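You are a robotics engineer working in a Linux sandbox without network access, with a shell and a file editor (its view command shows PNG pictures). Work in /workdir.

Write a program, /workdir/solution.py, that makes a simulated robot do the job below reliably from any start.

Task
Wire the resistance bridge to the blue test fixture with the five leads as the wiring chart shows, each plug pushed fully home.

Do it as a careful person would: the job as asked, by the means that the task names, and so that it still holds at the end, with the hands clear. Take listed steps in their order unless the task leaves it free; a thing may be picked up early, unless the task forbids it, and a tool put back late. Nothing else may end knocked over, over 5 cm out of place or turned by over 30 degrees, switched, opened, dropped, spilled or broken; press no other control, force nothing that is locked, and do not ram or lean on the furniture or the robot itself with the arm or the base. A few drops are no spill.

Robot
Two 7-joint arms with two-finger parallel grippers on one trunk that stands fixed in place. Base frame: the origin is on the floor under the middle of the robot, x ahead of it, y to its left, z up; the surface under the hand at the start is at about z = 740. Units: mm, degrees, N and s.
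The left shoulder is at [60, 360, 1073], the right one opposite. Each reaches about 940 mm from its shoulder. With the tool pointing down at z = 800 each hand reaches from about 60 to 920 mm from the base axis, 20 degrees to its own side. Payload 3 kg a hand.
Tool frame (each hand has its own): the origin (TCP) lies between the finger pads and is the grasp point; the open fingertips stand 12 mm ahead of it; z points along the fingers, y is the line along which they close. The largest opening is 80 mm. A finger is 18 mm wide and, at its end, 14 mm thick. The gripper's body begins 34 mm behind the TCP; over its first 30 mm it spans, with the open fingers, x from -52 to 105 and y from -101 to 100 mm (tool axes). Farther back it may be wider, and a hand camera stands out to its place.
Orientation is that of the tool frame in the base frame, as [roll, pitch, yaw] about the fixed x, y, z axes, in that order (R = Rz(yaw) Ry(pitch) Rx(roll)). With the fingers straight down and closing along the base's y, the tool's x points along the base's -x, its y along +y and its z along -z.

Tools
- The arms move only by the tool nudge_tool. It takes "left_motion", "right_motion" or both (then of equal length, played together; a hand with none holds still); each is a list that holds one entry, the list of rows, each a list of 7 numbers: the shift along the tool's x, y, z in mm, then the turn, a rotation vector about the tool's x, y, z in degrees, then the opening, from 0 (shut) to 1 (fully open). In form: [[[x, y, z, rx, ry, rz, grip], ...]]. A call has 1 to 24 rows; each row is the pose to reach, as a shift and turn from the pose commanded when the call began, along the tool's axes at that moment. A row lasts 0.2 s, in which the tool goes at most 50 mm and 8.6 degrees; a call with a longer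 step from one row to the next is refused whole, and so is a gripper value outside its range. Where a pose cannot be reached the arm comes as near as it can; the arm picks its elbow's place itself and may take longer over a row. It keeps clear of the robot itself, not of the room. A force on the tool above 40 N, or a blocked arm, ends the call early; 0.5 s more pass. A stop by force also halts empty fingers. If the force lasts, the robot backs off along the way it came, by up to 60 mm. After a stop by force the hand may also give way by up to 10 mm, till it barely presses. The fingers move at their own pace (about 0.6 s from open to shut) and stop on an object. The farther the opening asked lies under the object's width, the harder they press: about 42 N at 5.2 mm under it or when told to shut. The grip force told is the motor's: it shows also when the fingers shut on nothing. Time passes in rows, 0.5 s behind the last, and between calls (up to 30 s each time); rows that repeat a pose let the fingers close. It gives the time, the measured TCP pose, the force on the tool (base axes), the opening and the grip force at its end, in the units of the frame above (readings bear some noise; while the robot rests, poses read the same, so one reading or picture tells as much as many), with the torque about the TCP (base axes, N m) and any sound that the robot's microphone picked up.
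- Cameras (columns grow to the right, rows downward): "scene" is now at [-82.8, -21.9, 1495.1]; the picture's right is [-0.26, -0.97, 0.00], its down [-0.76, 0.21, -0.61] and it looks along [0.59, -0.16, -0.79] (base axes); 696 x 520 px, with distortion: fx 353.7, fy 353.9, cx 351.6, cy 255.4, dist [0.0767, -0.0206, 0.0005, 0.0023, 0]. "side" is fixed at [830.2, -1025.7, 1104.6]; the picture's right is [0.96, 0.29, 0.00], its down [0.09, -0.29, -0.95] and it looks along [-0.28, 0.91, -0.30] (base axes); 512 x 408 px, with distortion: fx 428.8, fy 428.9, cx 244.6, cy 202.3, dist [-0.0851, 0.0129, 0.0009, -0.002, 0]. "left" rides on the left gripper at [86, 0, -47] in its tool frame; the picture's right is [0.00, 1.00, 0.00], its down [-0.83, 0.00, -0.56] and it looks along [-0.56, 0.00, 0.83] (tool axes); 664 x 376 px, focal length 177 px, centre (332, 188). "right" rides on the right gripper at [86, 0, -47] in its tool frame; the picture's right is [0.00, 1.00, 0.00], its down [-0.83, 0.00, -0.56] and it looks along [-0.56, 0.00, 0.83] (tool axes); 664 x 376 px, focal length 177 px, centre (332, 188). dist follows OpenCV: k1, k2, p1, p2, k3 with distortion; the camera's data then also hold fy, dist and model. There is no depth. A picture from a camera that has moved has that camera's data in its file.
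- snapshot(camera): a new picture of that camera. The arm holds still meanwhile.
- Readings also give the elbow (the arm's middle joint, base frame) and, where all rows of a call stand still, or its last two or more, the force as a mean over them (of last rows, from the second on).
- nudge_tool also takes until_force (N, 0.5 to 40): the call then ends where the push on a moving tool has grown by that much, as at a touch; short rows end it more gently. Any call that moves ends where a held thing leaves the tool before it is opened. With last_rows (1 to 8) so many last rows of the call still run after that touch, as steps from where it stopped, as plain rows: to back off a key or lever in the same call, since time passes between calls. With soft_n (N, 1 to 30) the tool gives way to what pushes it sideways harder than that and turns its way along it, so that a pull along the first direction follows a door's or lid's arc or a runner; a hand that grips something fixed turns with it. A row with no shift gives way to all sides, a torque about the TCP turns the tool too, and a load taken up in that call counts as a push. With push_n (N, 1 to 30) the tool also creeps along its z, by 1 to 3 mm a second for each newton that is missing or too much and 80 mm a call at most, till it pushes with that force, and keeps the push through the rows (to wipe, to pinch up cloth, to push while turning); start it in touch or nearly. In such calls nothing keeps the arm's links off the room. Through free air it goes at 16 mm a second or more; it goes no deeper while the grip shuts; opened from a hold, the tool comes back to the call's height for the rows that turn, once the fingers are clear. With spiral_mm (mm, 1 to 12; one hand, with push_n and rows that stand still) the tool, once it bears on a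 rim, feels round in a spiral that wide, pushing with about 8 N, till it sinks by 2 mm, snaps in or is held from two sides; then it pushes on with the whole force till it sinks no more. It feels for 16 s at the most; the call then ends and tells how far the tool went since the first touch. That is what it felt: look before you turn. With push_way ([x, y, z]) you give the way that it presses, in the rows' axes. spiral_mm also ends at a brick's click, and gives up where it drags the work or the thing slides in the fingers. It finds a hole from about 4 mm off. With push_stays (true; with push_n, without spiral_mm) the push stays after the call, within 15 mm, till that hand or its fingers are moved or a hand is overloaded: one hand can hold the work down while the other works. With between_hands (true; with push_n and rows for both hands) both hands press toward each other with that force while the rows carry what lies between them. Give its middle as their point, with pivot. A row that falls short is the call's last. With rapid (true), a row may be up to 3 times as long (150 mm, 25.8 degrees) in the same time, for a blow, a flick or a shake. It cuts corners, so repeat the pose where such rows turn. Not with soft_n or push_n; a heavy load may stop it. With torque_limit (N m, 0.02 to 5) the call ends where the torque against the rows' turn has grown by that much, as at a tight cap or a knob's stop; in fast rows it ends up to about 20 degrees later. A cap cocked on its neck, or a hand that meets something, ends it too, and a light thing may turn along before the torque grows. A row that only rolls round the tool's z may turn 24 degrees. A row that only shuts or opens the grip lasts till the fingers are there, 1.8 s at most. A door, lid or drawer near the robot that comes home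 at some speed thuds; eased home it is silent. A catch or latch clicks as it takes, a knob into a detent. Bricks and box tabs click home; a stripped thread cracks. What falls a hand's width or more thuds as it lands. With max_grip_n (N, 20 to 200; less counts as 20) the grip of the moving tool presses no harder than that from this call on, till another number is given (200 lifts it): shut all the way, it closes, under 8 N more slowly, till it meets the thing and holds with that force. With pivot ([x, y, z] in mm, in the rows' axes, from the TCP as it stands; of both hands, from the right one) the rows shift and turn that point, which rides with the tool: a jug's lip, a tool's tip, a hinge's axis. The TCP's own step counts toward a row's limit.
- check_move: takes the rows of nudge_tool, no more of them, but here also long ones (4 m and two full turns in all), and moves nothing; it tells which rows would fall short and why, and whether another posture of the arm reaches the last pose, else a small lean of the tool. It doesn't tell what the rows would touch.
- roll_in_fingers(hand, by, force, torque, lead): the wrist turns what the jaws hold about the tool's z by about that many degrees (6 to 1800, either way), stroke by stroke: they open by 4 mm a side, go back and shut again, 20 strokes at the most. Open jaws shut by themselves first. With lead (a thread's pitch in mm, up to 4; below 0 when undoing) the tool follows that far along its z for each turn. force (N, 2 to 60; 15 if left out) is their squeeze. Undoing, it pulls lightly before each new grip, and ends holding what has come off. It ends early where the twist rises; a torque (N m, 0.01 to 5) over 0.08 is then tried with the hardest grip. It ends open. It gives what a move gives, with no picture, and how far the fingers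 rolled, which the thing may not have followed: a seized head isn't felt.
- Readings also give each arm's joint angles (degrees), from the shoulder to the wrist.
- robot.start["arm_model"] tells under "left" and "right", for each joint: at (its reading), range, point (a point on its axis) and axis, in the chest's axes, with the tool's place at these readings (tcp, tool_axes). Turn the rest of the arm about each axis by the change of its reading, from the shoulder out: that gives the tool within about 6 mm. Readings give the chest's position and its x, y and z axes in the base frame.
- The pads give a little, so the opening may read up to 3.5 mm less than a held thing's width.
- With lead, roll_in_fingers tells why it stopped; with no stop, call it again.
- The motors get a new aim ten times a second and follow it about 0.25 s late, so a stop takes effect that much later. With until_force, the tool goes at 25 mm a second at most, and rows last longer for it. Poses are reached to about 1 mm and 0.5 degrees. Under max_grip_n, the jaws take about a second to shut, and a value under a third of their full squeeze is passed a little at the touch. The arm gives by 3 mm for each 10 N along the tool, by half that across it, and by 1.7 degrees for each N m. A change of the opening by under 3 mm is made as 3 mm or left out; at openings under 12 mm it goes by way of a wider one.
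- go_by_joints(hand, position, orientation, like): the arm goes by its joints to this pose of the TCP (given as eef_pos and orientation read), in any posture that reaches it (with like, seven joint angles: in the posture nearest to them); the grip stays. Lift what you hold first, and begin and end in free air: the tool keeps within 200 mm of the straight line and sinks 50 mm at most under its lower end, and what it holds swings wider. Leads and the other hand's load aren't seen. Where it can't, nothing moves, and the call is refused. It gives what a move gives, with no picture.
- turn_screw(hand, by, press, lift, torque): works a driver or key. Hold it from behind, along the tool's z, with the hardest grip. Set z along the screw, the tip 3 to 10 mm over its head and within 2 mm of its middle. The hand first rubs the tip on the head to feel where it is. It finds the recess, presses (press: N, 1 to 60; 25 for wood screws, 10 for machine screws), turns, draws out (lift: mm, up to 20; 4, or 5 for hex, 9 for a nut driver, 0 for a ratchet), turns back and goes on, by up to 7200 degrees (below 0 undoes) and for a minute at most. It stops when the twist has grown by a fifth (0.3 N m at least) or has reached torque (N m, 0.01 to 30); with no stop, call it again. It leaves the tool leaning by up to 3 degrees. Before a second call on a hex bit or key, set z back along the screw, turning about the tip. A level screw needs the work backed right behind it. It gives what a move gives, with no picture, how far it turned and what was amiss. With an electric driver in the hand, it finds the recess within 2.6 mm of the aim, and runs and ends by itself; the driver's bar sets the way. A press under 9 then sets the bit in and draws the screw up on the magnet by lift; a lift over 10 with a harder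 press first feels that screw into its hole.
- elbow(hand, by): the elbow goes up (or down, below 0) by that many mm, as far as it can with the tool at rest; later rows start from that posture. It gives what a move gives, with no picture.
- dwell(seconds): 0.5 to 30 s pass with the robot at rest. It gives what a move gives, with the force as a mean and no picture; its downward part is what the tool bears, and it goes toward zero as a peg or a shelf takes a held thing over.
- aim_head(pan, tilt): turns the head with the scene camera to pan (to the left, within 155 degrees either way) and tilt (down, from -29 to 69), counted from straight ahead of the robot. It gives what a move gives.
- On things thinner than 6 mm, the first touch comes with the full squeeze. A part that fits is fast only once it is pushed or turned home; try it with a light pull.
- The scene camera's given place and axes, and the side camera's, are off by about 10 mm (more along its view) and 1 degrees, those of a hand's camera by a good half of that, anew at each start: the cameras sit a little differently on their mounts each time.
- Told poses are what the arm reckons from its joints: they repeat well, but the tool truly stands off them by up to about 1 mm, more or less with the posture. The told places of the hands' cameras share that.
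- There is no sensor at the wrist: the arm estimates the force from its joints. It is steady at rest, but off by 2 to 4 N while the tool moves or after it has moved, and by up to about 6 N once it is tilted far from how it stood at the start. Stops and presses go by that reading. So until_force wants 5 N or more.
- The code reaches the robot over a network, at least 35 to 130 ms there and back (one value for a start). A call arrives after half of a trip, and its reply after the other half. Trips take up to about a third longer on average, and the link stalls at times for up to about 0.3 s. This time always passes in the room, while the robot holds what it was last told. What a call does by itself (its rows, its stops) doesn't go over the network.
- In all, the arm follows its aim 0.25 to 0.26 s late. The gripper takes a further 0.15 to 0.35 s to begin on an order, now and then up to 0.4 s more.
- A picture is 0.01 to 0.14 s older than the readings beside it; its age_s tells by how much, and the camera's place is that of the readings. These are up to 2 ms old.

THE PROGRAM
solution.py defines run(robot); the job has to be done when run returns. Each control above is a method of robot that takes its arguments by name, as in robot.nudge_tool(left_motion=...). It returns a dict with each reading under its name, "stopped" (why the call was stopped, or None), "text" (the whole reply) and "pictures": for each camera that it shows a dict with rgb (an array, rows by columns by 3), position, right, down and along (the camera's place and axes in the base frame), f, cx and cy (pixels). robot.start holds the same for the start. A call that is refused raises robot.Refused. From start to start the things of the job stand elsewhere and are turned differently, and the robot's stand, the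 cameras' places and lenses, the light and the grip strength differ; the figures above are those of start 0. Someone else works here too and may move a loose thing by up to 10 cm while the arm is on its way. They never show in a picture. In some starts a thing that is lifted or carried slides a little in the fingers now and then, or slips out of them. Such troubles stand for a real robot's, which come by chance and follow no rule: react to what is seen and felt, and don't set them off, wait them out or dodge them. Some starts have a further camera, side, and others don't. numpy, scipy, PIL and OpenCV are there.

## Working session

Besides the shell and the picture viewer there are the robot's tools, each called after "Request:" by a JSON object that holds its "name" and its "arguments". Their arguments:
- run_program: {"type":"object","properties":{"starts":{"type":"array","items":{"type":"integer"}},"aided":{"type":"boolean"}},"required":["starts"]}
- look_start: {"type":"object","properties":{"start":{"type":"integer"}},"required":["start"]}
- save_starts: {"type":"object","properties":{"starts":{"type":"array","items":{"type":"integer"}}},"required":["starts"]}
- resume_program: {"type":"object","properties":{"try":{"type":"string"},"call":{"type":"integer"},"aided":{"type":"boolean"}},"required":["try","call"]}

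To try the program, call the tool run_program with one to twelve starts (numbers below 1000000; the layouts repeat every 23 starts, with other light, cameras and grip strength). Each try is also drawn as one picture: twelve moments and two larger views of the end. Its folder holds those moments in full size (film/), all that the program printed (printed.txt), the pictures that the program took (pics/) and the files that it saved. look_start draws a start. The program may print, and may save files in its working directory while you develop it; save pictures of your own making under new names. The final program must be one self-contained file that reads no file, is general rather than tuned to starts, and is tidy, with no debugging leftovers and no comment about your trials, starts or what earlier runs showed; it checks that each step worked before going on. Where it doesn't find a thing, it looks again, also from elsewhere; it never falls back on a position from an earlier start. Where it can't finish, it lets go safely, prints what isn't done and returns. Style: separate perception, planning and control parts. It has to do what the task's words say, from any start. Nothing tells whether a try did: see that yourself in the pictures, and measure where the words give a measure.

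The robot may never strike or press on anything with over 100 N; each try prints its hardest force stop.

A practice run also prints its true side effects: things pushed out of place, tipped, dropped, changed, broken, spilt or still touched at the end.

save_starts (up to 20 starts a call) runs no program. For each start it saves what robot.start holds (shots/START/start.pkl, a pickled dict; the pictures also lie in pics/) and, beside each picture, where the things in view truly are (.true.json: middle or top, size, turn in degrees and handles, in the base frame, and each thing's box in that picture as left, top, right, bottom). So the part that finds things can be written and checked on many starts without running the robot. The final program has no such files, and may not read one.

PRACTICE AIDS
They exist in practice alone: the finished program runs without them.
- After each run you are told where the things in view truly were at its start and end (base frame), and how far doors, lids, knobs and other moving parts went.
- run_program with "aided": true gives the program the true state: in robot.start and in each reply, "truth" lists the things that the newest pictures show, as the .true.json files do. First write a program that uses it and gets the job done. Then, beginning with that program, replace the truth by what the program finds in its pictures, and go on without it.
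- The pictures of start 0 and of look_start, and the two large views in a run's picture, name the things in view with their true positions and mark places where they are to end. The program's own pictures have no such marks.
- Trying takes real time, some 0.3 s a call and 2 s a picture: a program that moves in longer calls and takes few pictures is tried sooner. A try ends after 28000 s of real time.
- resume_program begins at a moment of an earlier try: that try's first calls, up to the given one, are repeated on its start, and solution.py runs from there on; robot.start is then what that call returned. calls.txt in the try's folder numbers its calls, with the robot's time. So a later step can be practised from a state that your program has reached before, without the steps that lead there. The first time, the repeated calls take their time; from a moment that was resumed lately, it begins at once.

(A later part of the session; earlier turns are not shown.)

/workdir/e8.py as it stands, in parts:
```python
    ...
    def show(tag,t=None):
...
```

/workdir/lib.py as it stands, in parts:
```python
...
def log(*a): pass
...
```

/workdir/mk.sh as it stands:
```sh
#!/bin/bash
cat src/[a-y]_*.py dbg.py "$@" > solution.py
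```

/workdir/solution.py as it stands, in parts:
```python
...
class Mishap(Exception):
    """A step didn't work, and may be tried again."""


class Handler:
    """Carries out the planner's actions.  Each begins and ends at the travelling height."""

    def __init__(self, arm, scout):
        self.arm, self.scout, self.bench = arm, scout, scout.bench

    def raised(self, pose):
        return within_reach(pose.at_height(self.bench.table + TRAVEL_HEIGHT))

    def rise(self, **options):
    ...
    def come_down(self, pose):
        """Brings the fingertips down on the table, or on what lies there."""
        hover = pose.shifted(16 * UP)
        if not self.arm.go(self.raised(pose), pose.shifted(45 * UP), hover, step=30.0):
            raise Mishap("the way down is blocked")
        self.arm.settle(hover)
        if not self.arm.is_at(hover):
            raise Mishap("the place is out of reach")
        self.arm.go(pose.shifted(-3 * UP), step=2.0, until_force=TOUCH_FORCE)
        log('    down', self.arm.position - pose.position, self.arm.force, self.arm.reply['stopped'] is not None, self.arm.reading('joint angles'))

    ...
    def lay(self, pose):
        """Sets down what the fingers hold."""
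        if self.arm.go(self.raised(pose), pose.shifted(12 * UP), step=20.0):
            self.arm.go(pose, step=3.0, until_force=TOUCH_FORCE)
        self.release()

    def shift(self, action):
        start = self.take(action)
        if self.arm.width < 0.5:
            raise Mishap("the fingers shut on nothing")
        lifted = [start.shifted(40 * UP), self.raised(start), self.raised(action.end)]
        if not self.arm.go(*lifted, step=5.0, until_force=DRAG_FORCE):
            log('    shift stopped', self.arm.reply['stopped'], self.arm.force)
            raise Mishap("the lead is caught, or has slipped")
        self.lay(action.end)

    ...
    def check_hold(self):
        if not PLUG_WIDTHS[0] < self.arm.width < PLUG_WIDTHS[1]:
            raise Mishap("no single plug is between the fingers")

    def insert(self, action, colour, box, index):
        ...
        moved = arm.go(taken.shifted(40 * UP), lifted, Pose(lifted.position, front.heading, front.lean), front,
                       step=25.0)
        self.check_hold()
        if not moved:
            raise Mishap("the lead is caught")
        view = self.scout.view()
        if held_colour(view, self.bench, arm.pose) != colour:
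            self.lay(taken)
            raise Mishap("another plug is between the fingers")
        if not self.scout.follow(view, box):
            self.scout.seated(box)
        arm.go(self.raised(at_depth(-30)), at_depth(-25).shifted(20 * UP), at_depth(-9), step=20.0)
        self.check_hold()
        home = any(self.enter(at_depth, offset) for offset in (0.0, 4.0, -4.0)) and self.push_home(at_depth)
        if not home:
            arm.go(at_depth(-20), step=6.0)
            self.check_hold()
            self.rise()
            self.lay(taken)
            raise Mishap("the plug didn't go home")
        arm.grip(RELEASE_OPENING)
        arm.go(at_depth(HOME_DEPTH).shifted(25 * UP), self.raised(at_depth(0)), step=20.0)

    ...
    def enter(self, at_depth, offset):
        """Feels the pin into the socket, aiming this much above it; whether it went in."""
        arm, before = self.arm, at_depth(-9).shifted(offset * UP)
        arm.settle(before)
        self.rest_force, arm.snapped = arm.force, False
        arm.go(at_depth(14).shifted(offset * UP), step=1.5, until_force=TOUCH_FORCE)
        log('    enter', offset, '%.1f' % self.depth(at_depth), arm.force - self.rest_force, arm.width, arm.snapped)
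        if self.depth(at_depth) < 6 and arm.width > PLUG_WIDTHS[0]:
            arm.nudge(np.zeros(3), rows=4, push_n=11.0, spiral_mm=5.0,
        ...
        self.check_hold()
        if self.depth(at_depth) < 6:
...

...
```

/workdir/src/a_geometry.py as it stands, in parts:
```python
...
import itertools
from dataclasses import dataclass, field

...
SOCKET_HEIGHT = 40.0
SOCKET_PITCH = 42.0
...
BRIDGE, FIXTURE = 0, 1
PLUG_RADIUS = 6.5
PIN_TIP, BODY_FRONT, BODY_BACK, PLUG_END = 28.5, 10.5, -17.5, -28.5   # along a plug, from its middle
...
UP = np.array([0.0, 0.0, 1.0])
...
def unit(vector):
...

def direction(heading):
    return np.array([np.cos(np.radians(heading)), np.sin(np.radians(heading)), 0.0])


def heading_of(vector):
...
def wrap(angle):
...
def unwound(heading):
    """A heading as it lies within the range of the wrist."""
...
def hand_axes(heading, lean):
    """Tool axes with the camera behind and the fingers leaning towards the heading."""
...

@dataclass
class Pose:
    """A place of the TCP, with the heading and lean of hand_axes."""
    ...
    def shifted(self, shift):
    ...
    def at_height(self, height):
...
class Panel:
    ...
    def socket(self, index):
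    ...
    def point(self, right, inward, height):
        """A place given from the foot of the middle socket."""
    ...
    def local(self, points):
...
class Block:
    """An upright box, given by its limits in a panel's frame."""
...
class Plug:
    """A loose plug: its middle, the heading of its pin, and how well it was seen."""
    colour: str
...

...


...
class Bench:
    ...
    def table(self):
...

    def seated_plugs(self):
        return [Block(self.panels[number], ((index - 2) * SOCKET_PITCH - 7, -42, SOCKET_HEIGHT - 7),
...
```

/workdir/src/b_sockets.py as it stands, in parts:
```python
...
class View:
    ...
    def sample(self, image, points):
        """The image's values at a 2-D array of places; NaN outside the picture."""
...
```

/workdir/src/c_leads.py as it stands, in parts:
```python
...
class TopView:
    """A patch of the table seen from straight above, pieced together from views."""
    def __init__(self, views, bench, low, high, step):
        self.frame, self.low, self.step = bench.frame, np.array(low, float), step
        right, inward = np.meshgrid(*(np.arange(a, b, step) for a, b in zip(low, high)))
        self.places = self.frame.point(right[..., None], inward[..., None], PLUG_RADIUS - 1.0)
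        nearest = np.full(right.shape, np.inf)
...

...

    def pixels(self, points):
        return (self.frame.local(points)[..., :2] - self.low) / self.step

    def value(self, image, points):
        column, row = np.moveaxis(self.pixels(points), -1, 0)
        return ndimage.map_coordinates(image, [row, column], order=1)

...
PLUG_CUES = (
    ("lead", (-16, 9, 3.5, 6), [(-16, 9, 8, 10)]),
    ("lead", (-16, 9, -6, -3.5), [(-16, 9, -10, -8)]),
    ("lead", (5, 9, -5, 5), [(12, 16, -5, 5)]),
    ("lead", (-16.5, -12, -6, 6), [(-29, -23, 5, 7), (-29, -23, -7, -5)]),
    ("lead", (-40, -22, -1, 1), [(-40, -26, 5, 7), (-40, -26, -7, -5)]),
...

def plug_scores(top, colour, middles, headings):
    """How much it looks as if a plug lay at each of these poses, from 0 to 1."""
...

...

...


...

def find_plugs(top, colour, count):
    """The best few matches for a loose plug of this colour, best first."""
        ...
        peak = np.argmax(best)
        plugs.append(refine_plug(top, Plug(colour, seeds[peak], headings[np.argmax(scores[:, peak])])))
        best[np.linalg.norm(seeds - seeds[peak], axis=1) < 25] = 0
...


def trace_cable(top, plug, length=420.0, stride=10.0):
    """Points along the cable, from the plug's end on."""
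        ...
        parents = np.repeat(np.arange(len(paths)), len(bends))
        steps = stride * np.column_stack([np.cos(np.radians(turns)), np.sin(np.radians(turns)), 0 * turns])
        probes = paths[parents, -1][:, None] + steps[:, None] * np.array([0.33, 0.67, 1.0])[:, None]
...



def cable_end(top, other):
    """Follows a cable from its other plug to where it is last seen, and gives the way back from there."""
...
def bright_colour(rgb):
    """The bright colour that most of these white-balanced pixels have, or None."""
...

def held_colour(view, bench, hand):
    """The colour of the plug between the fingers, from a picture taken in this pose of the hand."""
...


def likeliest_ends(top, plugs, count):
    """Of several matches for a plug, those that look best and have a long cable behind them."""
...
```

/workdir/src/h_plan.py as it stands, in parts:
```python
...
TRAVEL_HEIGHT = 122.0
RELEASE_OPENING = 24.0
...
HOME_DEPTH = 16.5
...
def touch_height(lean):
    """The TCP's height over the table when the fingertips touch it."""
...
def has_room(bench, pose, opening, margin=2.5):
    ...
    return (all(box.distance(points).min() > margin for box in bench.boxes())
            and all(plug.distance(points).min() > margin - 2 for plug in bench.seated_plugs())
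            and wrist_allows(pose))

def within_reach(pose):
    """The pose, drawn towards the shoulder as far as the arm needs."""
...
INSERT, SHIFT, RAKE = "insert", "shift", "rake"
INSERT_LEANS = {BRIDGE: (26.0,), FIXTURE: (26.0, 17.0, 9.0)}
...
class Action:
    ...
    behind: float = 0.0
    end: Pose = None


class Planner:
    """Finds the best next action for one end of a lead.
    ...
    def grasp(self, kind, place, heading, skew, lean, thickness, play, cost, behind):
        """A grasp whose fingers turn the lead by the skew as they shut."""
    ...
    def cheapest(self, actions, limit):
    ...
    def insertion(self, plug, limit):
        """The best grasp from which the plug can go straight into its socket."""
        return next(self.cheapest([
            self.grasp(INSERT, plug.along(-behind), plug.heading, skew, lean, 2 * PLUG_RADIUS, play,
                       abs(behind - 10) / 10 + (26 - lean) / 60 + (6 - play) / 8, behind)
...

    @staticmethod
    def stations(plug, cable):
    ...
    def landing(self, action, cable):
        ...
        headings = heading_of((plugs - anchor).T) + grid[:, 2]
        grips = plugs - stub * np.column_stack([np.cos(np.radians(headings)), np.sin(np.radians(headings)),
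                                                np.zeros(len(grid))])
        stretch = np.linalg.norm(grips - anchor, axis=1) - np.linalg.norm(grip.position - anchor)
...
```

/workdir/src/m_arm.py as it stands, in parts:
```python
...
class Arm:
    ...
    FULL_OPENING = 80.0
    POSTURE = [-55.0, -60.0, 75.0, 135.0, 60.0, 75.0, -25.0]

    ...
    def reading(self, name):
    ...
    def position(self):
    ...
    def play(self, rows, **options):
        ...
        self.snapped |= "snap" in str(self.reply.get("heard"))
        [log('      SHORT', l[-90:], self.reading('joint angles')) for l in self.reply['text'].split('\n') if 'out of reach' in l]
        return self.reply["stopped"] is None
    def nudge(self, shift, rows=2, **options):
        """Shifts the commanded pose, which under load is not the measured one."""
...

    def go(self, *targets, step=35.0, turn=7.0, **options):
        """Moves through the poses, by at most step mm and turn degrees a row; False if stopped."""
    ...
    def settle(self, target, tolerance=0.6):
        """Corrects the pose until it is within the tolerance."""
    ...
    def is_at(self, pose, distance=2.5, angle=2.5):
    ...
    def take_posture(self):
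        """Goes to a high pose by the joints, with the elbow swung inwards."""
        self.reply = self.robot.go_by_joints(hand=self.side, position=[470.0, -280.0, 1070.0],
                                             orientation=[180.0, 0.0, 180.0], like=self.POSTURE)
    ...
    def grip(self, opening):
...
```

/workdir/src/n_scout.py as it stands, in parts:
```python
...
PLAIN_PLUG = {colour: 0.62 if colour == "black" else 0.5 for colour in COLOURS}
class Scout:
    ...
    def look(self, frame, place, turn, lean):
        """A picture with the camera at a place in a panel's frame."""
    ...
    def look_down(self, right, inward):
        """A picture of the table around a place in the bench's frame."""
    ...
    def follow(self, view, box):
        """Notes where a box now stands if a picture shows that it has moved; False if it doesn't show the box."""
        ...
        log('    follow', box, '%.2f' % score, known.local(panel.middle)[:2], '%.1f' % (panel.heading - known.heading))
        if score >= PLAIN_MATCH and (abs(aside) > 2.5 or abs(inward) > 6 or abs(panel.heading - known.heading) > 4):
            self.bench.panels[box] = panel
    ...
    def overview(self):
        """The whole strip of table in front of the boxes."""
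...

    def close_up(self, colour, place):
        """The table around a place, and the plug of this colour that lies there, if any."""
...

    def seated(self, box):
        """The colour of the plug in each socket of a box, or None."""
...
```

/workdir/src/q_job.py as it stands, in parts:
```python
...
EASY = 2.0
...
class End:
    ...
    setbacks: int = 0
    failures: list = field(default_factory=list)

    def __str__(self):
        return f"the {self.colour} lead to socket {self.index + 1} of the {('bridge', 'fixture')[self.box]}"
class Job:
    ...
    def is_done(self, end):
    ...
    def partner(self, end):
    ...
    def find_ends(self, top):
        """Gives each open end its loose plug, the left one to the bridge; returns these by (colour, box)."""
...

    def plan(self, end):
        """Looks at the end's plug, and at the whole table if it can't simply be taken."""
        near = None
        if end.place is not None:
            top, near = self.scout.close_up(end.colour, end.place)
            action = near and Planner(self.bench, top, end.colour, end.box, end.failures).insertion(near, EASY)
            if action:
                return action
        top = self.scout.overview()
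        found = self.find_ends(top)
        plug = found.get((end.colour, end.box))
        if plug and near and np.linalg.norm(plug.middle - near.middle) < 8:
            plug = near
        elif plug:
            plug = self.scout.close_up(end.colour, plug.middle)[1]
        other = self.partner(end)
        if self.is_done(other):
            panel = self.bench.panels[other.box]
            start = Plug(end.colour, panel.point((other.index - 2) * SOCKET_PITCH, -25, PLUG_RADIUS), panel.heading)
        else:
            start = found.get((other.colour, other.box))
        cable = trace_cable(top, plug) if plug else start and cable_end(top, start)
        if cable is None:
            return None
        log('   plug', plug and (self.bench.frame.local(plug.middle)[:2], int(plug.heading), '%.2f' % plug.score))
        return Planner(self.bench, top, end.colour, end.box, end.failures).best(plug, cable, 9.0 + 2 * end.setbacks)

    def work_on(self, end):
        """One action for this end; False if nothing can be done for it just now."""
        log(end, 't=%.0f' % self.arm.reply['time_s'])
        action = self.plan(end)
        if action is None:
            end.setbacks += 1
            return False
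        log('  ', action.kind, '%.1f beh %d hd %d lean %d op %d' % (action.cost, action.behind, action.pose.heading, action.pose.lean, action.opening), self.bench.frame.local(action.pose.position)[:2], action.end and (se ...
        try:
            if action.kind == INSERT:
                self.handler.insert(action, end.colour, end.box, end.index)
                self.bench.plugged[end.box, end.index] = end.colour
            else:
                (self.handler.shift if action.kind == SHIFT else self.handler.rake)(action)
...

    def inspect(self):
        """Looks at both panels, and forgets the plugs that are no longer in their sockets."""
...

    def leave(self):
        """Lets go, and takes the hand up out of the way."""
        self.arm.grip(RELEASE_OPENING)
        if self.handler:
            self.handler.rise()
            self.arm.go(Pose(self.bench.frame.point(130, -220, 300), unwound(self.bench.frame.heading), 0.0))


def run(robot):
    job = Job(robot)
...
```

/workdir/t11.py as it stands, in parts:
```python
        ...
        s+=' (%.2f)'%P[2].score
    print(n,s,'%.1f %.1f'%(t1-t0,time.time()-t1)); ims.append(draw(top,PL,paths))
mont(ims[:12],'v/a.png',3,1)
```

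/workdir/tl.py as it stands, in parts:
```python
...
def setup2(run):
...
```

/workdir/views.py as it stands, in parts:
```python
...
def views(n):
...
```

View /workdir/v/a.png

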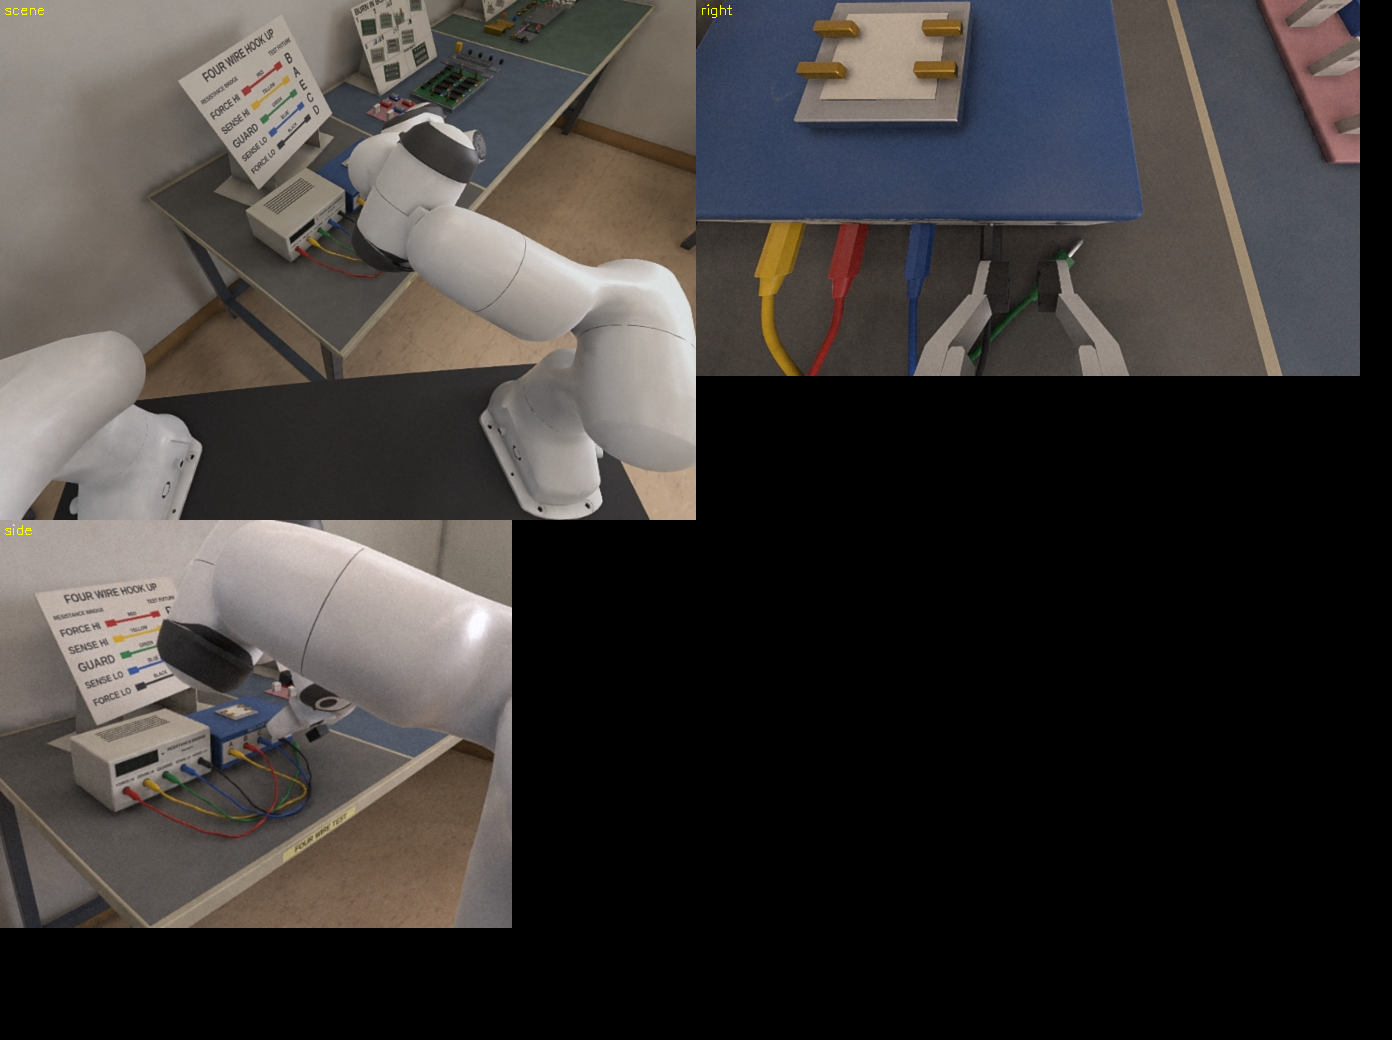

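```bash
cd /workdir && nproc && cat > ed.py <<'EOF'
def sub(f,a,b,n=1):
    f='src/'+f; s=open(f).read(); assert a in s,(f,a); open(f,'w').write(s.replace(a,b,n))
def between(f,a,b,new):
    f='src/'+f; s=open(f).read(); i=s.index(a); j=s.index(b,i) if b else len(s); open(f,'w').write(s[:i]+new+s[j:])
EOF
python - <<'EOF'
from ed import *
between('a_geometry.py','    """A loose plug: its middle','@dataclass\nclass Bench','''    """A loose plug: its middle, the heading of its pin, how well it was seen, and how far its pin dips."""
    colour: str
    middle: np.ndarray
    heading: float
    score: float = 0.0
    dip: float = 0.0

    def along(self, distance):
        angle = np.radians(self.dip)
        return self.middle + distance * (np.cos(angle) * direction(self.heading) - np.sin(angle) * UP)


''')
between('a_geometry.py','    def seated_plugs(self):',None,'''    def seated_plugs(self, bottom=SOCKET_HEIGHT - 7):
        return [Block(self.panels[number], ((index - 2) * SOCKET_PITCH - 7, -42, bottom),
                      ((index - 2) * SOCKET_PITCH + 7, 0, SOCKET_HEIGHT + 7))
                for number, index in self.plugged]

''')
sub('a_geometry.py','''def direction(heading):
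    return np.array([np.cos(np.radians(heading)), np.sin(np.radians(heading)), 0.0])
''','''def direction(heading):
    angle = np.radians(heading)
    return np.stack([np.cos(angle), np.sin(angle), 0.0 * angle], axis=-1)
''')
# perception
sub('c_leads.py','''        self.frame, self.low, self.step = bench.frame, np.array(low, float), step
''','''        self.frame, self.low, self.step = bench.frame, np.array(low, float), step
        self.eye = views[0].position if len(views) == 1 else None
''')
sub('c_leads.py','''    def pixels(self, points):
        return''','''    def pixels(self, points):
        """Where points show.  With a single view, their height counts."""
        if self.eye is not None:
            rays = points - self.eye
            points = self.eye + rays * (self.places[0, 0, 2] - self.eye[2]) / rays[..., 2:]
        return''')
between('c_leads.py','def plug_scores(','def find_plugs(','''def plug_scores(top, colour, middles, headings, dips=0.0):
    """How much it looks as if a plug lay at each of these poses, from 0 to 1."""
    dips = np.radians(dips + 0.0 * headings)[:, None]
    axes = np.cos(dips) * direction(headings) - np.sin(dips) * UP
    sides = np.cross(axes, -UP if top.eye is None else middles - top.eye)
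    origins = top.pixels(middles)
    lengthwise, crosswise = (top.pixels(middles + way / np.linalg.norm(way, axis=1, keepdims=True)) - origins
                             for way in (axes, sides))
    maps = np.stack([origins, lengthwise, crosswise], axis=-1).transpose(1, 0, 2).astype(np.float32)

    def mean(image, strip):
        along, across = np.meshgrid(np.linspace(*strip[:2], 5), np.linspace(*strip[2:], 4))
        columns, rows = maps @ np.array([np.ones(along.size), along.ravel(), across.ravel()], np.float32)
        return cv2.remap(image, columns, rows, cv2.INTER_LINEAR).mean(axis=1)

    logs = []
    for kind, strip, others in PLUG_CUES:
        image = top.shares[colour if kind == "lead" else kind]
        contrasts = [mean(image, strip) - mean(image, other) for other in others]
        contrast = (np.min(contrasts, axis=0) + np.mean(contrasts, axis=0)) / 2
        logs.append(np.log(0.04 + np.tanh(1.3 * np.maximum(contrast, 0))))
    return np.exp(np.mean(logs, axis=0))


def refine_plug(tops, plug):
    """The best pose near that of the plug, with its score.  Two views also give its height and dip."""
    near, lifts = range(-3, 4), range(-3, 4) if len(tops) > 1 else [0]
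    grid = np.array(list(itertools.product((-2, 0, 2), near, near, lifts, lifts)), float)
    for size in (1.0, 1.0, 0.5, 0.3, 0.15):
        steps = size * grid * [1.5, 0.7, 2.0, 1.0, 3.5]
        middles = plug.along(steps[:, :1]) + steps[:, 1:2] * direction(plug.heading + 90) + steps[:, 3:4] * UP
        headings, dips = plug.heading + steps[:, 2], plug.dip + steps[:, 4]
        scores = np.mean([plug_scores(top, plug.colour, middles, headings, dips) for top in tops], axis=0)
        best = np.argmax(scores)
        plug = Plug(plug.colour, middles[best], wrap(headings[best]), float(scores[best]), dips[best])
    return plug


''')
sub('c_leads.py','refine_plug(top, Plug(colour','refine_plug([top], Plug(colour')
sub('c_leads.py','''stride * np.column_stack([np.cos(np.radians(turns)), np.sin(np.radians(turns)), 0 * turns])''','stride * direction(turns)')
between('c_leads.py','def held_colour(','def likeliest_ends','''def held_colour(view, bench, hand, back):
    """The colour of the plug between the fingers, given the place of its body's back."""
    steps = np.arange(-3.0, 3.1, 0.5)
    places = back + steps[None, :, None] * hand.axes[:, 1] + steps[:, None, None] * UP
    return bright_colour(view.sample(view.rgb, places) / bench.white) or "black"


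''')
# planning
sub('h_plan.py','for plug in bench.seated_plugs())','for plug in bench.seated_plugs(bottom=0))')
sub('h_plan.py','''plugs - stub * np.column_stack([np.cos(np.radians(headings)), np.sin(np.radians(headings)),
                                                np.zeros(len(grid))])''','plugs - stub * direction(headings)')
sub('h_plan.py','''    end: Pose = None
''','''    end: Pose = None
    plug: Plug = None
''')
between('h_plan.py','        return next(self.cheapest([\n','    @staticmethod','''        action = next(self.cheapest([
            self.grasp(INSERT, plug.along(-behind), plug.heading, skew, lean - plug.dip, 2 * PLUG_RADIUS, play,
                       abs(behind - 10) / 10 + (26 - lean) / 60 + (6 - play) / 8, behind)
            for behind in (10, 7, 13) for skew in range(-30, 31, 10) for lean in INSERT_LEANS[self.box]
            for play in (6, 3.5)], limit), None)
        return action and replace(action, plug=plug)

''')
sub('a_geometry.py','import dataclass, field','import dataclass, field, replace')
# arm
sub('m_arm.py','POSTURE = [-55.0, -60.0, 75.0, 135.0, 60.0, 75.0, -25.0]','POSTURE = [75.0, 35.0, -65.0, 115.0, 30.0, 70.0, -5.0]')
sub('m_arm.py','position=[470.0, -280.0, 1070.0]','position=[560.0, -260.0, 1080.0]')
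sub('m_arm.py','''    def go(self, *targets''','''    def tilt(self, angle, about):
        """Adds to the commanded lean, turning about a place."""
        count = int(abs(angle) / 1.2) + 1
        rows = [[0.0, 0.0, 0.0, 0.0, -angle * min((k + 1) / count, 1.0), 0.0, self.opening / self.FULL_OPENING]
                for k in range(count + 1)]
        return self.play(rows, pivot=[*map(float, (about - self.position) @ self.axes)])

    def go(self, *targets''')
# scout
between('n_scout.py','    def close_up(','    def seated(','''    def around(self, view, place, reach):
        right, inward, _ = self.bench.frame.local(place)
        return TopView([view], self.bench, (right - reach, max(inward - reach, -320)),
                       (right + reach, inward + reach), 1.0)

    def close_up(self, colour, place):
        """The table around a place, and the plug of this colour that lies there, if any."""
        for _ in range(2):
            top = self.around(self.look_down(*self.bench.frame.local(place)[:2]), place, 125)
            plug = next((plug for plug in find_plugs(top, colour, 1) if plug.score > PLAIN_PLUG[colour]), None)
            if plug is None or np.linalg.norm((plug.middle - place)[:2]) < 50:
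                break
            place = plug.middle
        return top, plug

    def measure(self, top, plug):
        """The plug with its height and dip, from a second picture taken from its side."""
        frame = self.bench.frame
        side = min(direction(plug.heading + 90), direction(plug.heading - 90), key=lambda way: way @ frame.inward)
        right, inward, _ = frame.local(plug.along(-25) + 130 * side)
        view = self.look(frame, (right, inward, 185), plug.heading - frame.heading, -10)
        aside = self.around(view, plug.middle, 70)
        measured = refine_plug([top, aside], plug)
        log('   measure %.2f -> %.2f dip %.1f lift %.1f' % (plug.score, measured.score, measured.dip, measured.middle[2] - plug.middle[2]), (measured.middle - plug.middle)[:2])
        return measured if measured.score > 0.8 * plug.score else plug

''')
sub('n_scout.py','abs(aside) > 2.5 or abs(inward) > 6 or abs(panel.heading - known.heading) > 4','abs(aside) > 1.5 or abs(inward) > 3.5 or abs(panel.heading - known.heading) > 2.5')
EOF
cat > src/p_hand.py <<'EOF'

# =============================================================================
# Control: handling a lead
# =============================================================================

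PLUG_WIDTHS = (9.5, 13.8)
TOUCH_FORCE, DRAG_FORCE, FIRM_PUSH, HARD_PUSH = 7.0, 14.0, 17.0, 30.0
ROCKING = (3.0, -3.0, 6.0, -5.0, 9.0, 0.0)
ENTERED = 6.0


class Mishap(Exception):
    """A step didn't work, and may be tried again."""


@dataclass
class Hold:
    """How a plug sits in the hand: its tip in the tool's axes, and the lean at which it is level."""
    tip: np.ndarray
    lean: float


class Handler:
    """Carries out the planner's actions.  Each begins and ends at the travelling height."""

    def __init__(self, arm, scout):
        self.arm, self.scout, self.bench = arm, scout, scout.bench
        self.taken = None
        self.aim = 0.0      # how far to the right of where they are seen the sockets are felt

    def raised(self, pose):
        return within_reach(pose.at_height(self.bench.table + TRAVEL_HEIGHT))

    def inland(self, pose):
        """The pose, moved in from the front edge of the table."""
        frame = self.bench.frame
        return pose.shifted(max(0.0, -185.0 - frame.local(pose.position)[1]) * frame.inward)

    def rise(self):
        pose = self.arm.pose
        waypoints = [pose.shifted(40 * UP)] if pose.position[2] < self.bench.table + TRAVEL_HEIGHT - 50 else []
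        self.arm.go(*waypoints, self.raised(pose), step=20.0)

    def come_down(self, pose, beyond=3.0):
        """Brings the fingertips down to a pose, or on to what they meet before."""
        hover = pose.shifted(16 * UP)
        if not (self.arm.go(self.raised(pose), pose.at_height(self.bench.table + 80), step=30.0)
                and self.arm.go(hover, step=5.0, until_force=DRAG_FORCE)):
            raise Mishap("the way down is blocked")
        self.arm.settle(hover)
        if not self.arm.is_at(hover):
            raise Mishap("the place is out of reach")
        self.arm.go(pose.shifted(-beyond * UP), step=2.0, until_force=TOUCH_FORCE)
        log('    down', self.arm.position - pose.position, self.arm.force, self.arm.reply['stopped'] is not None, self.arm.reading('joint angles'))

    def release(self):
        self.arm.grip(max(self.arm.opening, RELEASE_OPENING))
        self.taken = None
        self.rise()

    def take(self, action):
        """Shuts the fingers on a lead."""
        self.arm.opening = action.opening
        self.come_down(action.pose)
        self.arm.grip(0.0)
        self.taken = self.arm.pose
        log('    took', self.arm.width, self.arm.position - action.pose.position)

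    def lay(self, pose):
        """Sets down what the fingers hold."""
        if self.arm.go(self.raised(pose), pose.at_height(self.bench.table + 80), step=20.0):
            self.arm.go(pose.shifted(12 * UP), step=5.0, until_force=DRAG_FORCE)
            self.arm.go(pose, step=3.0, until_force=TOUCH_FORCE)
        self.release()

    def let_go(self):
        """Puts back whatever the fingers still hold, and rises."""
        if self.taken and self.arm.width > 0.5 and self.arm.position[2] > self.taken.position[2] + 10:
            self.rise()
            self.lay(self.inland(self.taken))
        else:
            self.release()

    def shift(self, action):
        self.take(action)
        if self.arm.width < 0.5:
            raise Mishap("the fingers shut on nothing")
        way = [self.taken.shifted(40 * UP), self.raised(self.inland(self.taken)), self.raised(action.end)]
        if not self.arm.go(*way, step=5.0, until_force=DRAG_FORCE):
            log('    shift stopped', self.arm.reply['stopped'], self.arm.force)
            raise Mishap("the lead is caught, or has slipped")
        self.lay(action.end)

    def rake(self, action):
        self.arm.opening = action.opening
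        self.come_down(action.pose)
        end = action.end.at_height(self.arm.position[2] + 0.6)
        free = self.arm.go(end, step=5.0, until_force=DRAG_FORCE)
        log('    raked', self.arm.position - end.position, self.arm.force, self.arm.reply['stopped'])
        self.arm.nudge(3 * unit(action.pose.position - action.end.position) + 3 * UP)
        self.rise()
        if not free:
            raise Mishap("the lead is caught")

    def check_hold(self):
        if not PLUG_WIDTHS[0] < self.arm.width < PLUG_WIDTHS[1]:
            log('    width', self.arm.width, self.arm.reply['stopped'], self.bench.frame.local(self.arm.position))
            raise Mishap("no single plug is between the fingers")

    def at_socket(self, end, hold, depth):
        """The pose in which the held plug's tip is this deep in the end's socket."""
        panel = self.bench.panels[end.box]
        tip = panel.socket(end.index) + depth * panel.inward + self.aim * panel.right
        return Pose(tip - hand_axes(panel.heading, hold.lean) @ hold.tip, unwound(panel.heading), hold.lean)

    def tip_place(self, end, hold):
        """The held plug's tip against the mouth of the socket: to the right, in, and up."""
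        panel = self.bench.panels[end.box]
        mouth = panel.socket(end.index) + self.aim * panel.right
        return panel.local(self.arm.position + self.arm.axes @ hold.tip) - panel.local(mouth)

    def insert(self, action, end):
        """Takes a loose plug to its socket and pushes it home."""
        arm, plug = self.arm, action.plug
        self.take(action)
        self.check_hold()
        taken, shut = self.taken, replace(plug, middle=plug.along(-action.behind), heading=self.taken.heading)
        hold = Hold((shut.along(action.behind + PIN_TIP) - taken.position) @ taken.axes * [1, 0, 1],
                    taken.lean + plug.dip)
        front, lifted = self.raised(self.at_socket(end, hold, -45)), self.raised(self.inland(taken))
        moved = arm.go(taken.shifted(40 * UP), lifted, Pose(lifted.position, front.heading, front.lean), front,
                       step=25.0)
        self.check_hold()
        if not moved:
            raise Mishap("the lead is caught")
        view = self.scout.view()
        back = arm.position + arm.axes @ hold.tip - (PIN_TIP - BODY_BACK) * direction(front.heading)
        if held_colour(view, self.bench, arm.pose, back) != end.colour:
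            raise Mishap("another plug is between the fingers")
        if not self.scout.follow(view, end.box):
            self.scout.seated(end.box)
        arm.go(self.raised(self.at_socket(end, hold, -30)), self.at_socket(end, hold, -25).shifted(20 * UP),
               self.at_socket(end, hold, -9), step=20.0)
        self.seat(end, hold)

    def reseat(self, end):
        """Takes a plug that was left in its socket, draws it out and pushes it home."""
        lean = INSERT_LEANS[BRIDGE][0]
        hold = Hold(np.array([PIN_TIP + 10.0, 0.0, PLUG_RADIUS - touch_height(lean)]) @ hand_axes(0.0, lean), lean)
        self.arm.opening = RELEASE_OPENING
        self.come_down(self.at_socket(end, hold, HOME_DEPTH - 5), beyond=0.0)
        self.arm.grip(0.0)
        self.taken = Pose(self.bench.panels[end.box].point((end.index - 2) * SOCKET_PITCH, -130, touch_height(lean)),
                          self.arm.pose.heading, lean)
        self.arm.go(self.at_socket(end, hold, -14), step=2.0)
        self.seat(end, hold)

    def seat(self, end, hold):
        """From just before the socket: pushes the held plug home, and lets go of it."""
        self.check_hold()
        end.at_socket = True
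        if not (any(self.enter(end, hold, offset) for offset in (0.0, 4.0, -4.0)) and self.push_home(end, hold)):
            self.arm.go(self.arm.pose.shifted(-35 * self.bench.panels[end.box].inward), step=4.0)
            raise Mishap("the plug didn't go home")
        self.aim += np.clip(self.tip_place(end, hold)[0], -1.5, 1.5)
        self.release()

    def enter(self, end, hold, offset):
        """Feels the pin into the socket, aiming this much above it; whether it went in."""
        arm, inward = self.arm, self.bench.panels[end.box].inward
        before = self.at_socket(end, hold, -9).shifted(offset * UP)
        arm.settle(before, tolerance=0.4)
        if not arm.is_at(before):
            raise Mishap("the socket is out of reach")
        self.rest_force, arm.snapped = arm.force, False
        arm.go(before.shifted(23 * inward), step=1.5, until_force=TOUCH_FORCE)
        log('    enter', offset, self.tip_place(end, hold), 'aim %.1f' % self.aim, arm.snapped)
        if self.tip_place(end, hold)[1] < ENTERED and arm.width > PLUG_WIDTHS[0]:
            arm.nudge(np.zeros(3), rows=4, push_n=11.0, spiral_mm=5.0, push_way=[*map(float, inward @ arm.axes)])
            log('    spiral', self.tip_place(end, hold), str(arm.reply['stopped'])[31:50], arm.snapped)
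        self.check_hold()
        if self.tip_place(end, hold)[1] < ENTERED and not arm.snapped:
            arm.nudge(-10 * inward)
            return False
        return True

    def push_home(self, end, hold):
        """Pushes till the plug snaps in, rocking it where it wedges; whether it snapped."""
        arm, panel, tilt = self.arm, self.bench.panels[end.box], 0.0
        self.press(end, hold, FIRM_PUSH, HOME_DEPTH + 9)
        for angle in ROCKING:
            if not arm.snapped:
                arm.tilt(angle - tilt, panel.socket(end.index) + 4 * panel.inward)
                log('      rock', angle, self.tip_place(end, hold), '%.1f' % arm.pose.lean, 'SNAP' * arm.snapped)
                tilt = angle
                self.press(end, hold, FIRM_PUSH, HOME_DEPTH + 9)
        self.press(end, hold, HARD_PUSH, self.tip_place(end, hold)[1] + 5)
        arm.nudge(-0.2 * max((self.rest_force - arm.force) @ panel.inward - 4, 0) * panel.inward)
        return arm.snapped

    def press(self, end, hold, force, depth):
        """Pushes in short steps till the plug snaps in, or this force or depth is reached."""
        arm, inward = self.arm, self.bench.panels[end.box].inward
        while (not arm.snapped and (self.rest_force - arm.force) @ inward < force - 2
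               and self.tip_place(end, hold)[1] < depth and arm.nudge(1.3 * inward)):
            log('      push', self.tip_place(end, hold)[[1, 0, 2]], (arm.force - self.rest_force) @ hand_axes(heading_of(inward), 0) * [1, 1, -1], '%.1f' % arm.width, '%.1f %.1f' % (arm.pose.heading - heading_of(inward), arm.pose.lean - hold.lean), 'SNAP' * arm.snapped)
EOF
python - <<'EOF'
from ed import *
sub('q_job.py','''    failures: list = field(default_factory=list)
''','''    failures: list = field(default_factory=list)
    at_socket: bool = False
''')
between('q_job.py','    def plan(self, end):','    def inspect(self):','''    def plan(self, end):
        """Looks at the end's plug, and at the whole table if it can't simply be taken."""
        near = None
        if end.place is not None:
            near_top, near = self.scout.close_up(end.colour, end.place)
            planner = Planner(self.bench, near_top, end.colour, end.box, end.failures)
            if near and planner.insertion(near, EASY):
                action = planner.insertion(self.scout.measure(near_top, near), EASY + 1)
                if action:
                    return action
        top = self.scout.overview()
        found = self.find_ends(top)
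        plug = found.get((end.colour, end.box))
        if plug and not (near and np.linalg.norm(plug.middle - near.middle) < 8):
            near_top, near = self.scout.close_up(end.colour, plug.middle)
        plug = plug and near
        other = self.partner(end)
        if self.is_done(other):
            panel = self.bench.panels[other.box]
            start = Plug(end.colour, panel.point((other.index - 2) * SOCKET_PITCH, -25, PLUG_RADIUS), panel.heading)
        else:
            start = found.get((other.colour, other.box))
        cable = trace_cable(top, plug) if plug else start and cable_end(top, start)
        if cable is None:
            return None
        log('   plug', plug and (self.bench.frame.local(plug.middle)[:2], int(plug.heading), '%.2f' % plug.score))
        planner, limit = Planner(self.bench, top, end.colour, end.box, end.failures), 9.0 + 2 * end.setbacks
        action = planner.best(plug, cable, limit)
        if action and action.kind == INSERT:
            action = planner.best(self.scout.measure(near_top, plug), cable, limit)
        return action

    def act(self, end, action):
        if action.kind == INSERT:
            self.handler.insert(action, end)
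            self.bench.plugged[end.box, end.index] = end.colour
            return
        (self.handler.shift if action.kind == SHIFT else self.handler.rake)(action)
        if end.place is not None:
            end.place = end.place + action.end.position - action.pose.position
        end.setbacks += 0.5

    def work_on(self, end):
        """One action for this end; False if nothing can be done for it just now."""
        log(end, 't=%.0f' % self.arm.reply['time_s'])
        action = None
        try:
            if end.at_socket and self.scout.seated(end.box)[end.index] == end.colour:
                log('   reseat')
                self.handler.reseat(end)
                self.bench.plugged[end.box, end.index] = end.colour
                return True
            end.at_socket = False
            action = self.plan(end)
            if action is None:
                end.setbacks += 1
                return False
            log('  ', action.kind, '%.1f beh %d hd %d lean %d op %d' % (action.cost, action.behind, action.pose.heading, action.pose.lean, action.opening), self.bench.frame.local(action.pose.position)[:2], action.end and (self.bench.frame.local(action.end.position)[:2], int(action.end.heading)))
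            self.act(end, action)
        except (Mishap, self.robot.Refused) as mishap:
            print(f"{end}: {mishap}")
            log('   MISHAP', mishap)
            self.handler.let_go()
            end.failures += [action.pose] if action else []
            end.setbacks += 1
        return True

''')
between('q_job.py','    def leave(self):','def run(','''    def leave(self):
        """Lets go, and takes the hand up out of the way."""
        if self.handler:
            self.handler.let_go()
            self.arm.go(Pose(self.bench.frame.point(130, -220, 300), unwound(self.bench.frame.heading), 0.0))


''')
EOF
cat > e10.py <<'EOF'
# deliberate unknown in-hand tilt
ERR=[4,-4,7,-7,0,5,-5,9,-9,0]
_ins=Handler.insert
def insert(self,action,end):
    e=ERR.pop(0) if ERR else 0
    log('   FAKE',e)
    _take=self.take
    def take(a):
        p=a.pose; lean=p.lean-e
        _take(replace(a,pose=Pose(p.position+(touch_height(lean)-touch_height(p.lean))*UP,p.heading,lean)))
        self.taken=Pose(self.taken.position,self.taken.heading,self.taken.lean+e)
    self.take=take
    try: _ins(self,action,end)
    finally: del self.take
Handler.insert=insert
EOF
./mk.sh dbg2.py e10.py; python -c "import solution"; python - <<'EOF'
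from tl import *
print(Rotation.from_matrix(hand_axes(45,26).T@hand_axes(45,29)).as_rotvec(degrees=True))
R,V,b,k=setup2('runs/015_start47')
top=TopView([V[61]],b,(230,-280),(480,-30),1.0); t=time.time(); p=find_plugs(top,'green',1)[0]; print(p,time.time()-t,[(t['centre'],t['tilt'],t['yaw']) for t in R[61]['truth'] if t['name']=='green banana plug'])
t=time.time(); print(refine_plug([top,top],p),time.time()-t)
EOF
```

```text
2
[-0. -3. -0.]
Plug(colour='green', middle=array([ 770.6, -341.1,  746.9]), heading=np.float64(-58.3), score=0.8897949457168579, dip=np.float64(0.0)) 0.04814791679382324 [([618.0, 21.0, 780.0], 90, -45.0), ([770.0, -339.0, 750.0], 73, 37.0)]
Plug(colour='green', middle=array([ 770.5, -341.1,  745.9]), heading=np.float64(-58.599999999999994), score=0.8906940817832947, dip=np.float64(2.275)) 0.11492204666137695
```

```bash
cd /workdir && sed -i 's/9,-9,0\]/9,-8,0]/' e10.py && ./mk.sh dbg2.py e10.py
```

```text
(no output)
```

Request:
{"name": "run_program", "arguments": {"starts": [73,76,79], "aided": true}}

```text
start 73: the program ran to its end; ended at 1642 s after 924 calls; force stops 0; side effects: none; picture: runs/017_start73/film.png
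truly, at the start (base frame, mm): blue test lead middle [498.0, -159.0, 742.0]; blue banana plug middle [313.0, 18.0, 746.0], turned 46.0 degrees; blue banana plug middle [684.0, -336.0, 746.0], turned 46.0 degrees; red test lead middle [528.0, -144.0, 742.0]; red banana plug middle [343.0, 35.0, 746.0], turned 46.0 degrees; red banana plug middle [712.0, -321.0, 746.0], turned 46.0 degrees; black test lead middle [529.0, -76.0, 742.0]; black banana plug middle [341.0, 98.0, 746.0], turned 47.0 degrees; black banana plug middle [718.0, -250.0, 746.0], turned 47.0 degrees; yellow test lead middle [594.0, -70.0, 742.0]; yellow banana plug middle [415.0, 113.0, 746.0], turned 44.0 degrees; yellow banana plug middle [774.0, -254.0, 746.0], turned 44.0 degrees; green test lead middle [633.0, -62.0, 742.0]; green banana plug middle [454.0, 122.0, 746.0], turned 44.0 degrees; green banana plug middle [811.0, -246.0, 746.0], turned 44.0 degrees; resistance bridge middle [608.0, 153.0, 792.0], turned -45.0 degrees
truly, at the end (base frame, mm): blue test lead middle [506.0, -114.0, 760.0]; blue banana plug middle [578.0, 64.0, 780.0], turned -45.0 degrees; blue banana plug middle [631.0, -167.0, 779.0], turned 129.0 degrees; red test lead middle [465.0, -63.0, 755.0]; red banana plug middle [489.0, 153.0, 780.0], turned -45.0 degrees; red banana plug middle [606.0, -133.0, 780.0], turned 127.0 degrees; black test lead middle [533.0, -143.0, 761.0]; black banana plug middle [608.0, 34.0, 780.0], turned -45.0 degrees; black banana plug middle [656.0, -200.0, 780.0], turned 127.0 degrees; yellow test lead middle [462.0, -65.0, 756.0]; yellow banana plug middle [519.0, 123.0, 780.0], turned -45.0 degrees; yellow banana plug middle [581.0, -100.0, 780.0], turned 128.0 degrees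; green test lead middle [532.0, -125.0, 757.0]; green banana plug middle [549.0, 94.0, 780.0], turned -45.0 degrees; green banana plug middle [679.0, -236.0, 780.0], turned 128.0 degrees; test fixture middle [701.0, -113.0, 785.0], turned -53.0 degrees
the yellow lead to socket 1 of the fixture: the plug didn't go home
the blue lead to socket 3 of the fixture: the plug didn't go home
the black lead to socket 4 of the fixture: no single plug is between the fingers
the green lead to socket 5 of the fixture: the place is out of reach
the green lead to socket 5 of the fixture: the lead is caught, or has slipped
the green lead to socket 5 of the fixture: the lead is caught, or has slipped
the green lead to socket 5 of the fixture: the plug didn't go home
the green lead to socket 5 of the fixture: the plug didn't go home
the green lead to socket 5 of the fixture: the plug didn't go home
the green lead to socket 5 of the fixture: the plug didn't go home
the green lead to socket 5 of the fixture: the plug didn't go home
the green lead to socket 5 of the fixture: no single plug is between the fingers
the green lead to socket 5 of the fixture: no single plug is between the fingers
Not done: the green lead to socket 5 of the fixture

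start 76: the program ran to its end; ended at 1198 s after 703 calls; force stops 1, the hardest at 42 N; side effects: none; picture: runs/017_start76/film.png
truly, at the start (base frame, mm): blue test lead middle [516.0, -267.0, 742.0]; blue banana plug middle [339.0, -81.0, 746.0], turned 44.0 degrees; blue banana plug middle [692.0, -454.0, 746.0], turned 44.0 degrees; red test lead middle [586.0, -228.0, 743.0]; red banana plug middle [389.0, -65.0, 746.0], turned 51.0 degrees; red banana plug middle [786.0, -387.0, 746.0], turned 49.0 degrees; black test lead middle [511.0, -151.0, 742.0]; black banana plug middle [327.0, 24.0, 746.0], turned 46.0 degrees; black banana plug middle [643.0, -361.0, 746.0], turned 14.0 degrees; yellow test lead middle [567.0, -136.0, 742.0]; yellow banana plug middle [377.0, 37.0, 746.0], turned 48.0 degrees; yellow banana plug middle [757.0, -308.0, 746.0], turned 48.0 degrees; green test lead middle [614.0, -98.0, 742.0]; green banana plug middle [430.0, 80.0, 746.0], turned 46.0 degrees; green banana plug middle [797.0, -277.0, 746.0], turned 46.0 degrees; resistance bridge middle [608.0, 82.0, 792.0], turned -45.0 degrees
truly, at the end (base frame, mm): blue test lead middle [563.0, -189.0, 763.0]; blue banana plug middle [582.0, 3.0, 780.0], turned -49.0 degrees; blue banana plug middle [691.0, -191.0, 780.0], turned 135.0 degrees; red test lead middle [483.0, -84.0, 764.0]; red banana plug middle [500.0, 99.0, 780.0], turned 131.0 degrees; red banana plug middle [660.0, -162.0, 780.0], turned -46.0 degrees; black test lead middle [584.0, -217.0, 775.0]; black banana plug middle [609.0, -29.0, 780.0], turned -49.0 degrees; black banana plug middle [720.0, -222.0, 780.0], turned 135.0 degrees; yellow test lead middle [488.0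, -116.0, 755.0]; yellow banana plug middle [527.0, 67.0, 780.0], turned -50.0 degrees; yellow banana plug middle [631.0, -133.0, 780.0], turned 135.0 degrees; green test lead middle [576.0, -166.0, 755.0]; green banana plug middle [555.0, 36.0, 780.0], turned -49.0 degrees; green banana plug middle [750.0, -250.0, 780.0], turned 135.0 degrees; test fixture middle [752.0, -130.0, 785.0], turned -45.0 degrees
the blue lead to socket 4 of the bridge: the socket is out of reach
the red lead to socket 1 of the bridge: the plug didn't go home
the red lead to socket 1 of the bridge: the plug didn't go home
the red lead to socket 1 of the bridge: the plug didn't go home
the red lead to socket 2 of the fixture: no single plug is between the fingers
the red lead to socket 2 of the fixture: no single plug is between the fingers

start 79: the program ran to its end; ended at 1291 s after 808 calls; force stops 0; side effects: none; picture: runs/017_start79/film.png
truly, at the start (base frame, mm): blue test lead middle [557.0, -288.0, 742.0]; blue banana plug middle [377.0, -106.0, 746.0], turned 45.0 degrees; blue banana plug middle [738.0, -470.0, 746.0], turned 45.0 degrees; red test lead middle [658.0, -244.0, 743.0]; red banana plug middle [444.0, -109.0, 747.0], turned 73.0 degrees; red banana plug middle [856.0, -407.0, 746.0], turned 53.0 degrees; black test lead middle [587.0, -214.0, 742.0]; black banana plug middle [419.0, -24.0, 746.0], turned 48.0 degrees; black banana plug middle [774.0, -386.0, 746.0], turned 50.0 degrees; yellow test lead middle [608.0, -161.0, 742.0]; yellow banana plug middle [428.0, 21.0, 746.0], turned 44.0 degrees; yellow banana plug middle [806.0, -321.0, 746.0], turned 61.0 degrees; green test lead middle [693.0, -150.0, 742.0]; green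 banana plug middle [505.0, 25.0, 746.0], turned 47.0 degrees; green banana plug middle [880.0, -324.0, 746.0], turned 47.0 degrees; resistance bridge middle [643.0, 47.0, 792.0], turned -45.0 degrees
truly, at the end (base frame, mm): blue test lead middle [585.0, -202.0, 762.0]; blue banana plug middle [615.0, -45.0, 780.0], turned -43.0 degrees; blue banana plug middle [752.0, -188.0, 780.0], turned 131.0 degrees; red test lead middle [541.0, -142.0, 758.0]; red banana plug middle [525.0, 44.0, 780.0], turned -44.0 degrees; red banana plug middle [723.0, -157.0, 780.0], turned 132.0 degrees; black test lead middle [610.0, -226.0, 756.0]; black banana plug middle [645.0, -74.0, 780.0], turned -44.0 degrees; black banana plug middle [779.0, -219.0, 780.0], turned 132.0 degrees; yellow test lead middle [553.0, -155.0, 755.0]; yellow banana plug middle [555.0, 14.0, 780.0], turned -44.0 degrees; yellow banana plug middle [696.0, -125.0, 780.0], turned 132.0 degrees; green test lead middle [617.0, -209.0, 759.0]; green banana plug middle [585.0, -15.0, 780.0], turned -44.0 degrees; green banana plug middle [807.0, -251.0, 780.0], turned 131.0 degrees; resistance bridge middle [646.0, 47.0, 792.0], turned -44.0 degrees
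the blue lead to socket 4 of the bridge: the socket is out of reach
the yellow lead to socket 1 of the fixture: the lead is caught
the yellow lead to socket 1 of the fixture: the plug didn't go home
the yellow lead to socket 1 of the fixture: the plug didn't go home
the yellow lead to socket 1 of the fixture: the plug didn't go home
the yellow lead to socket 1 of the fixture: the plug didn't go home
```

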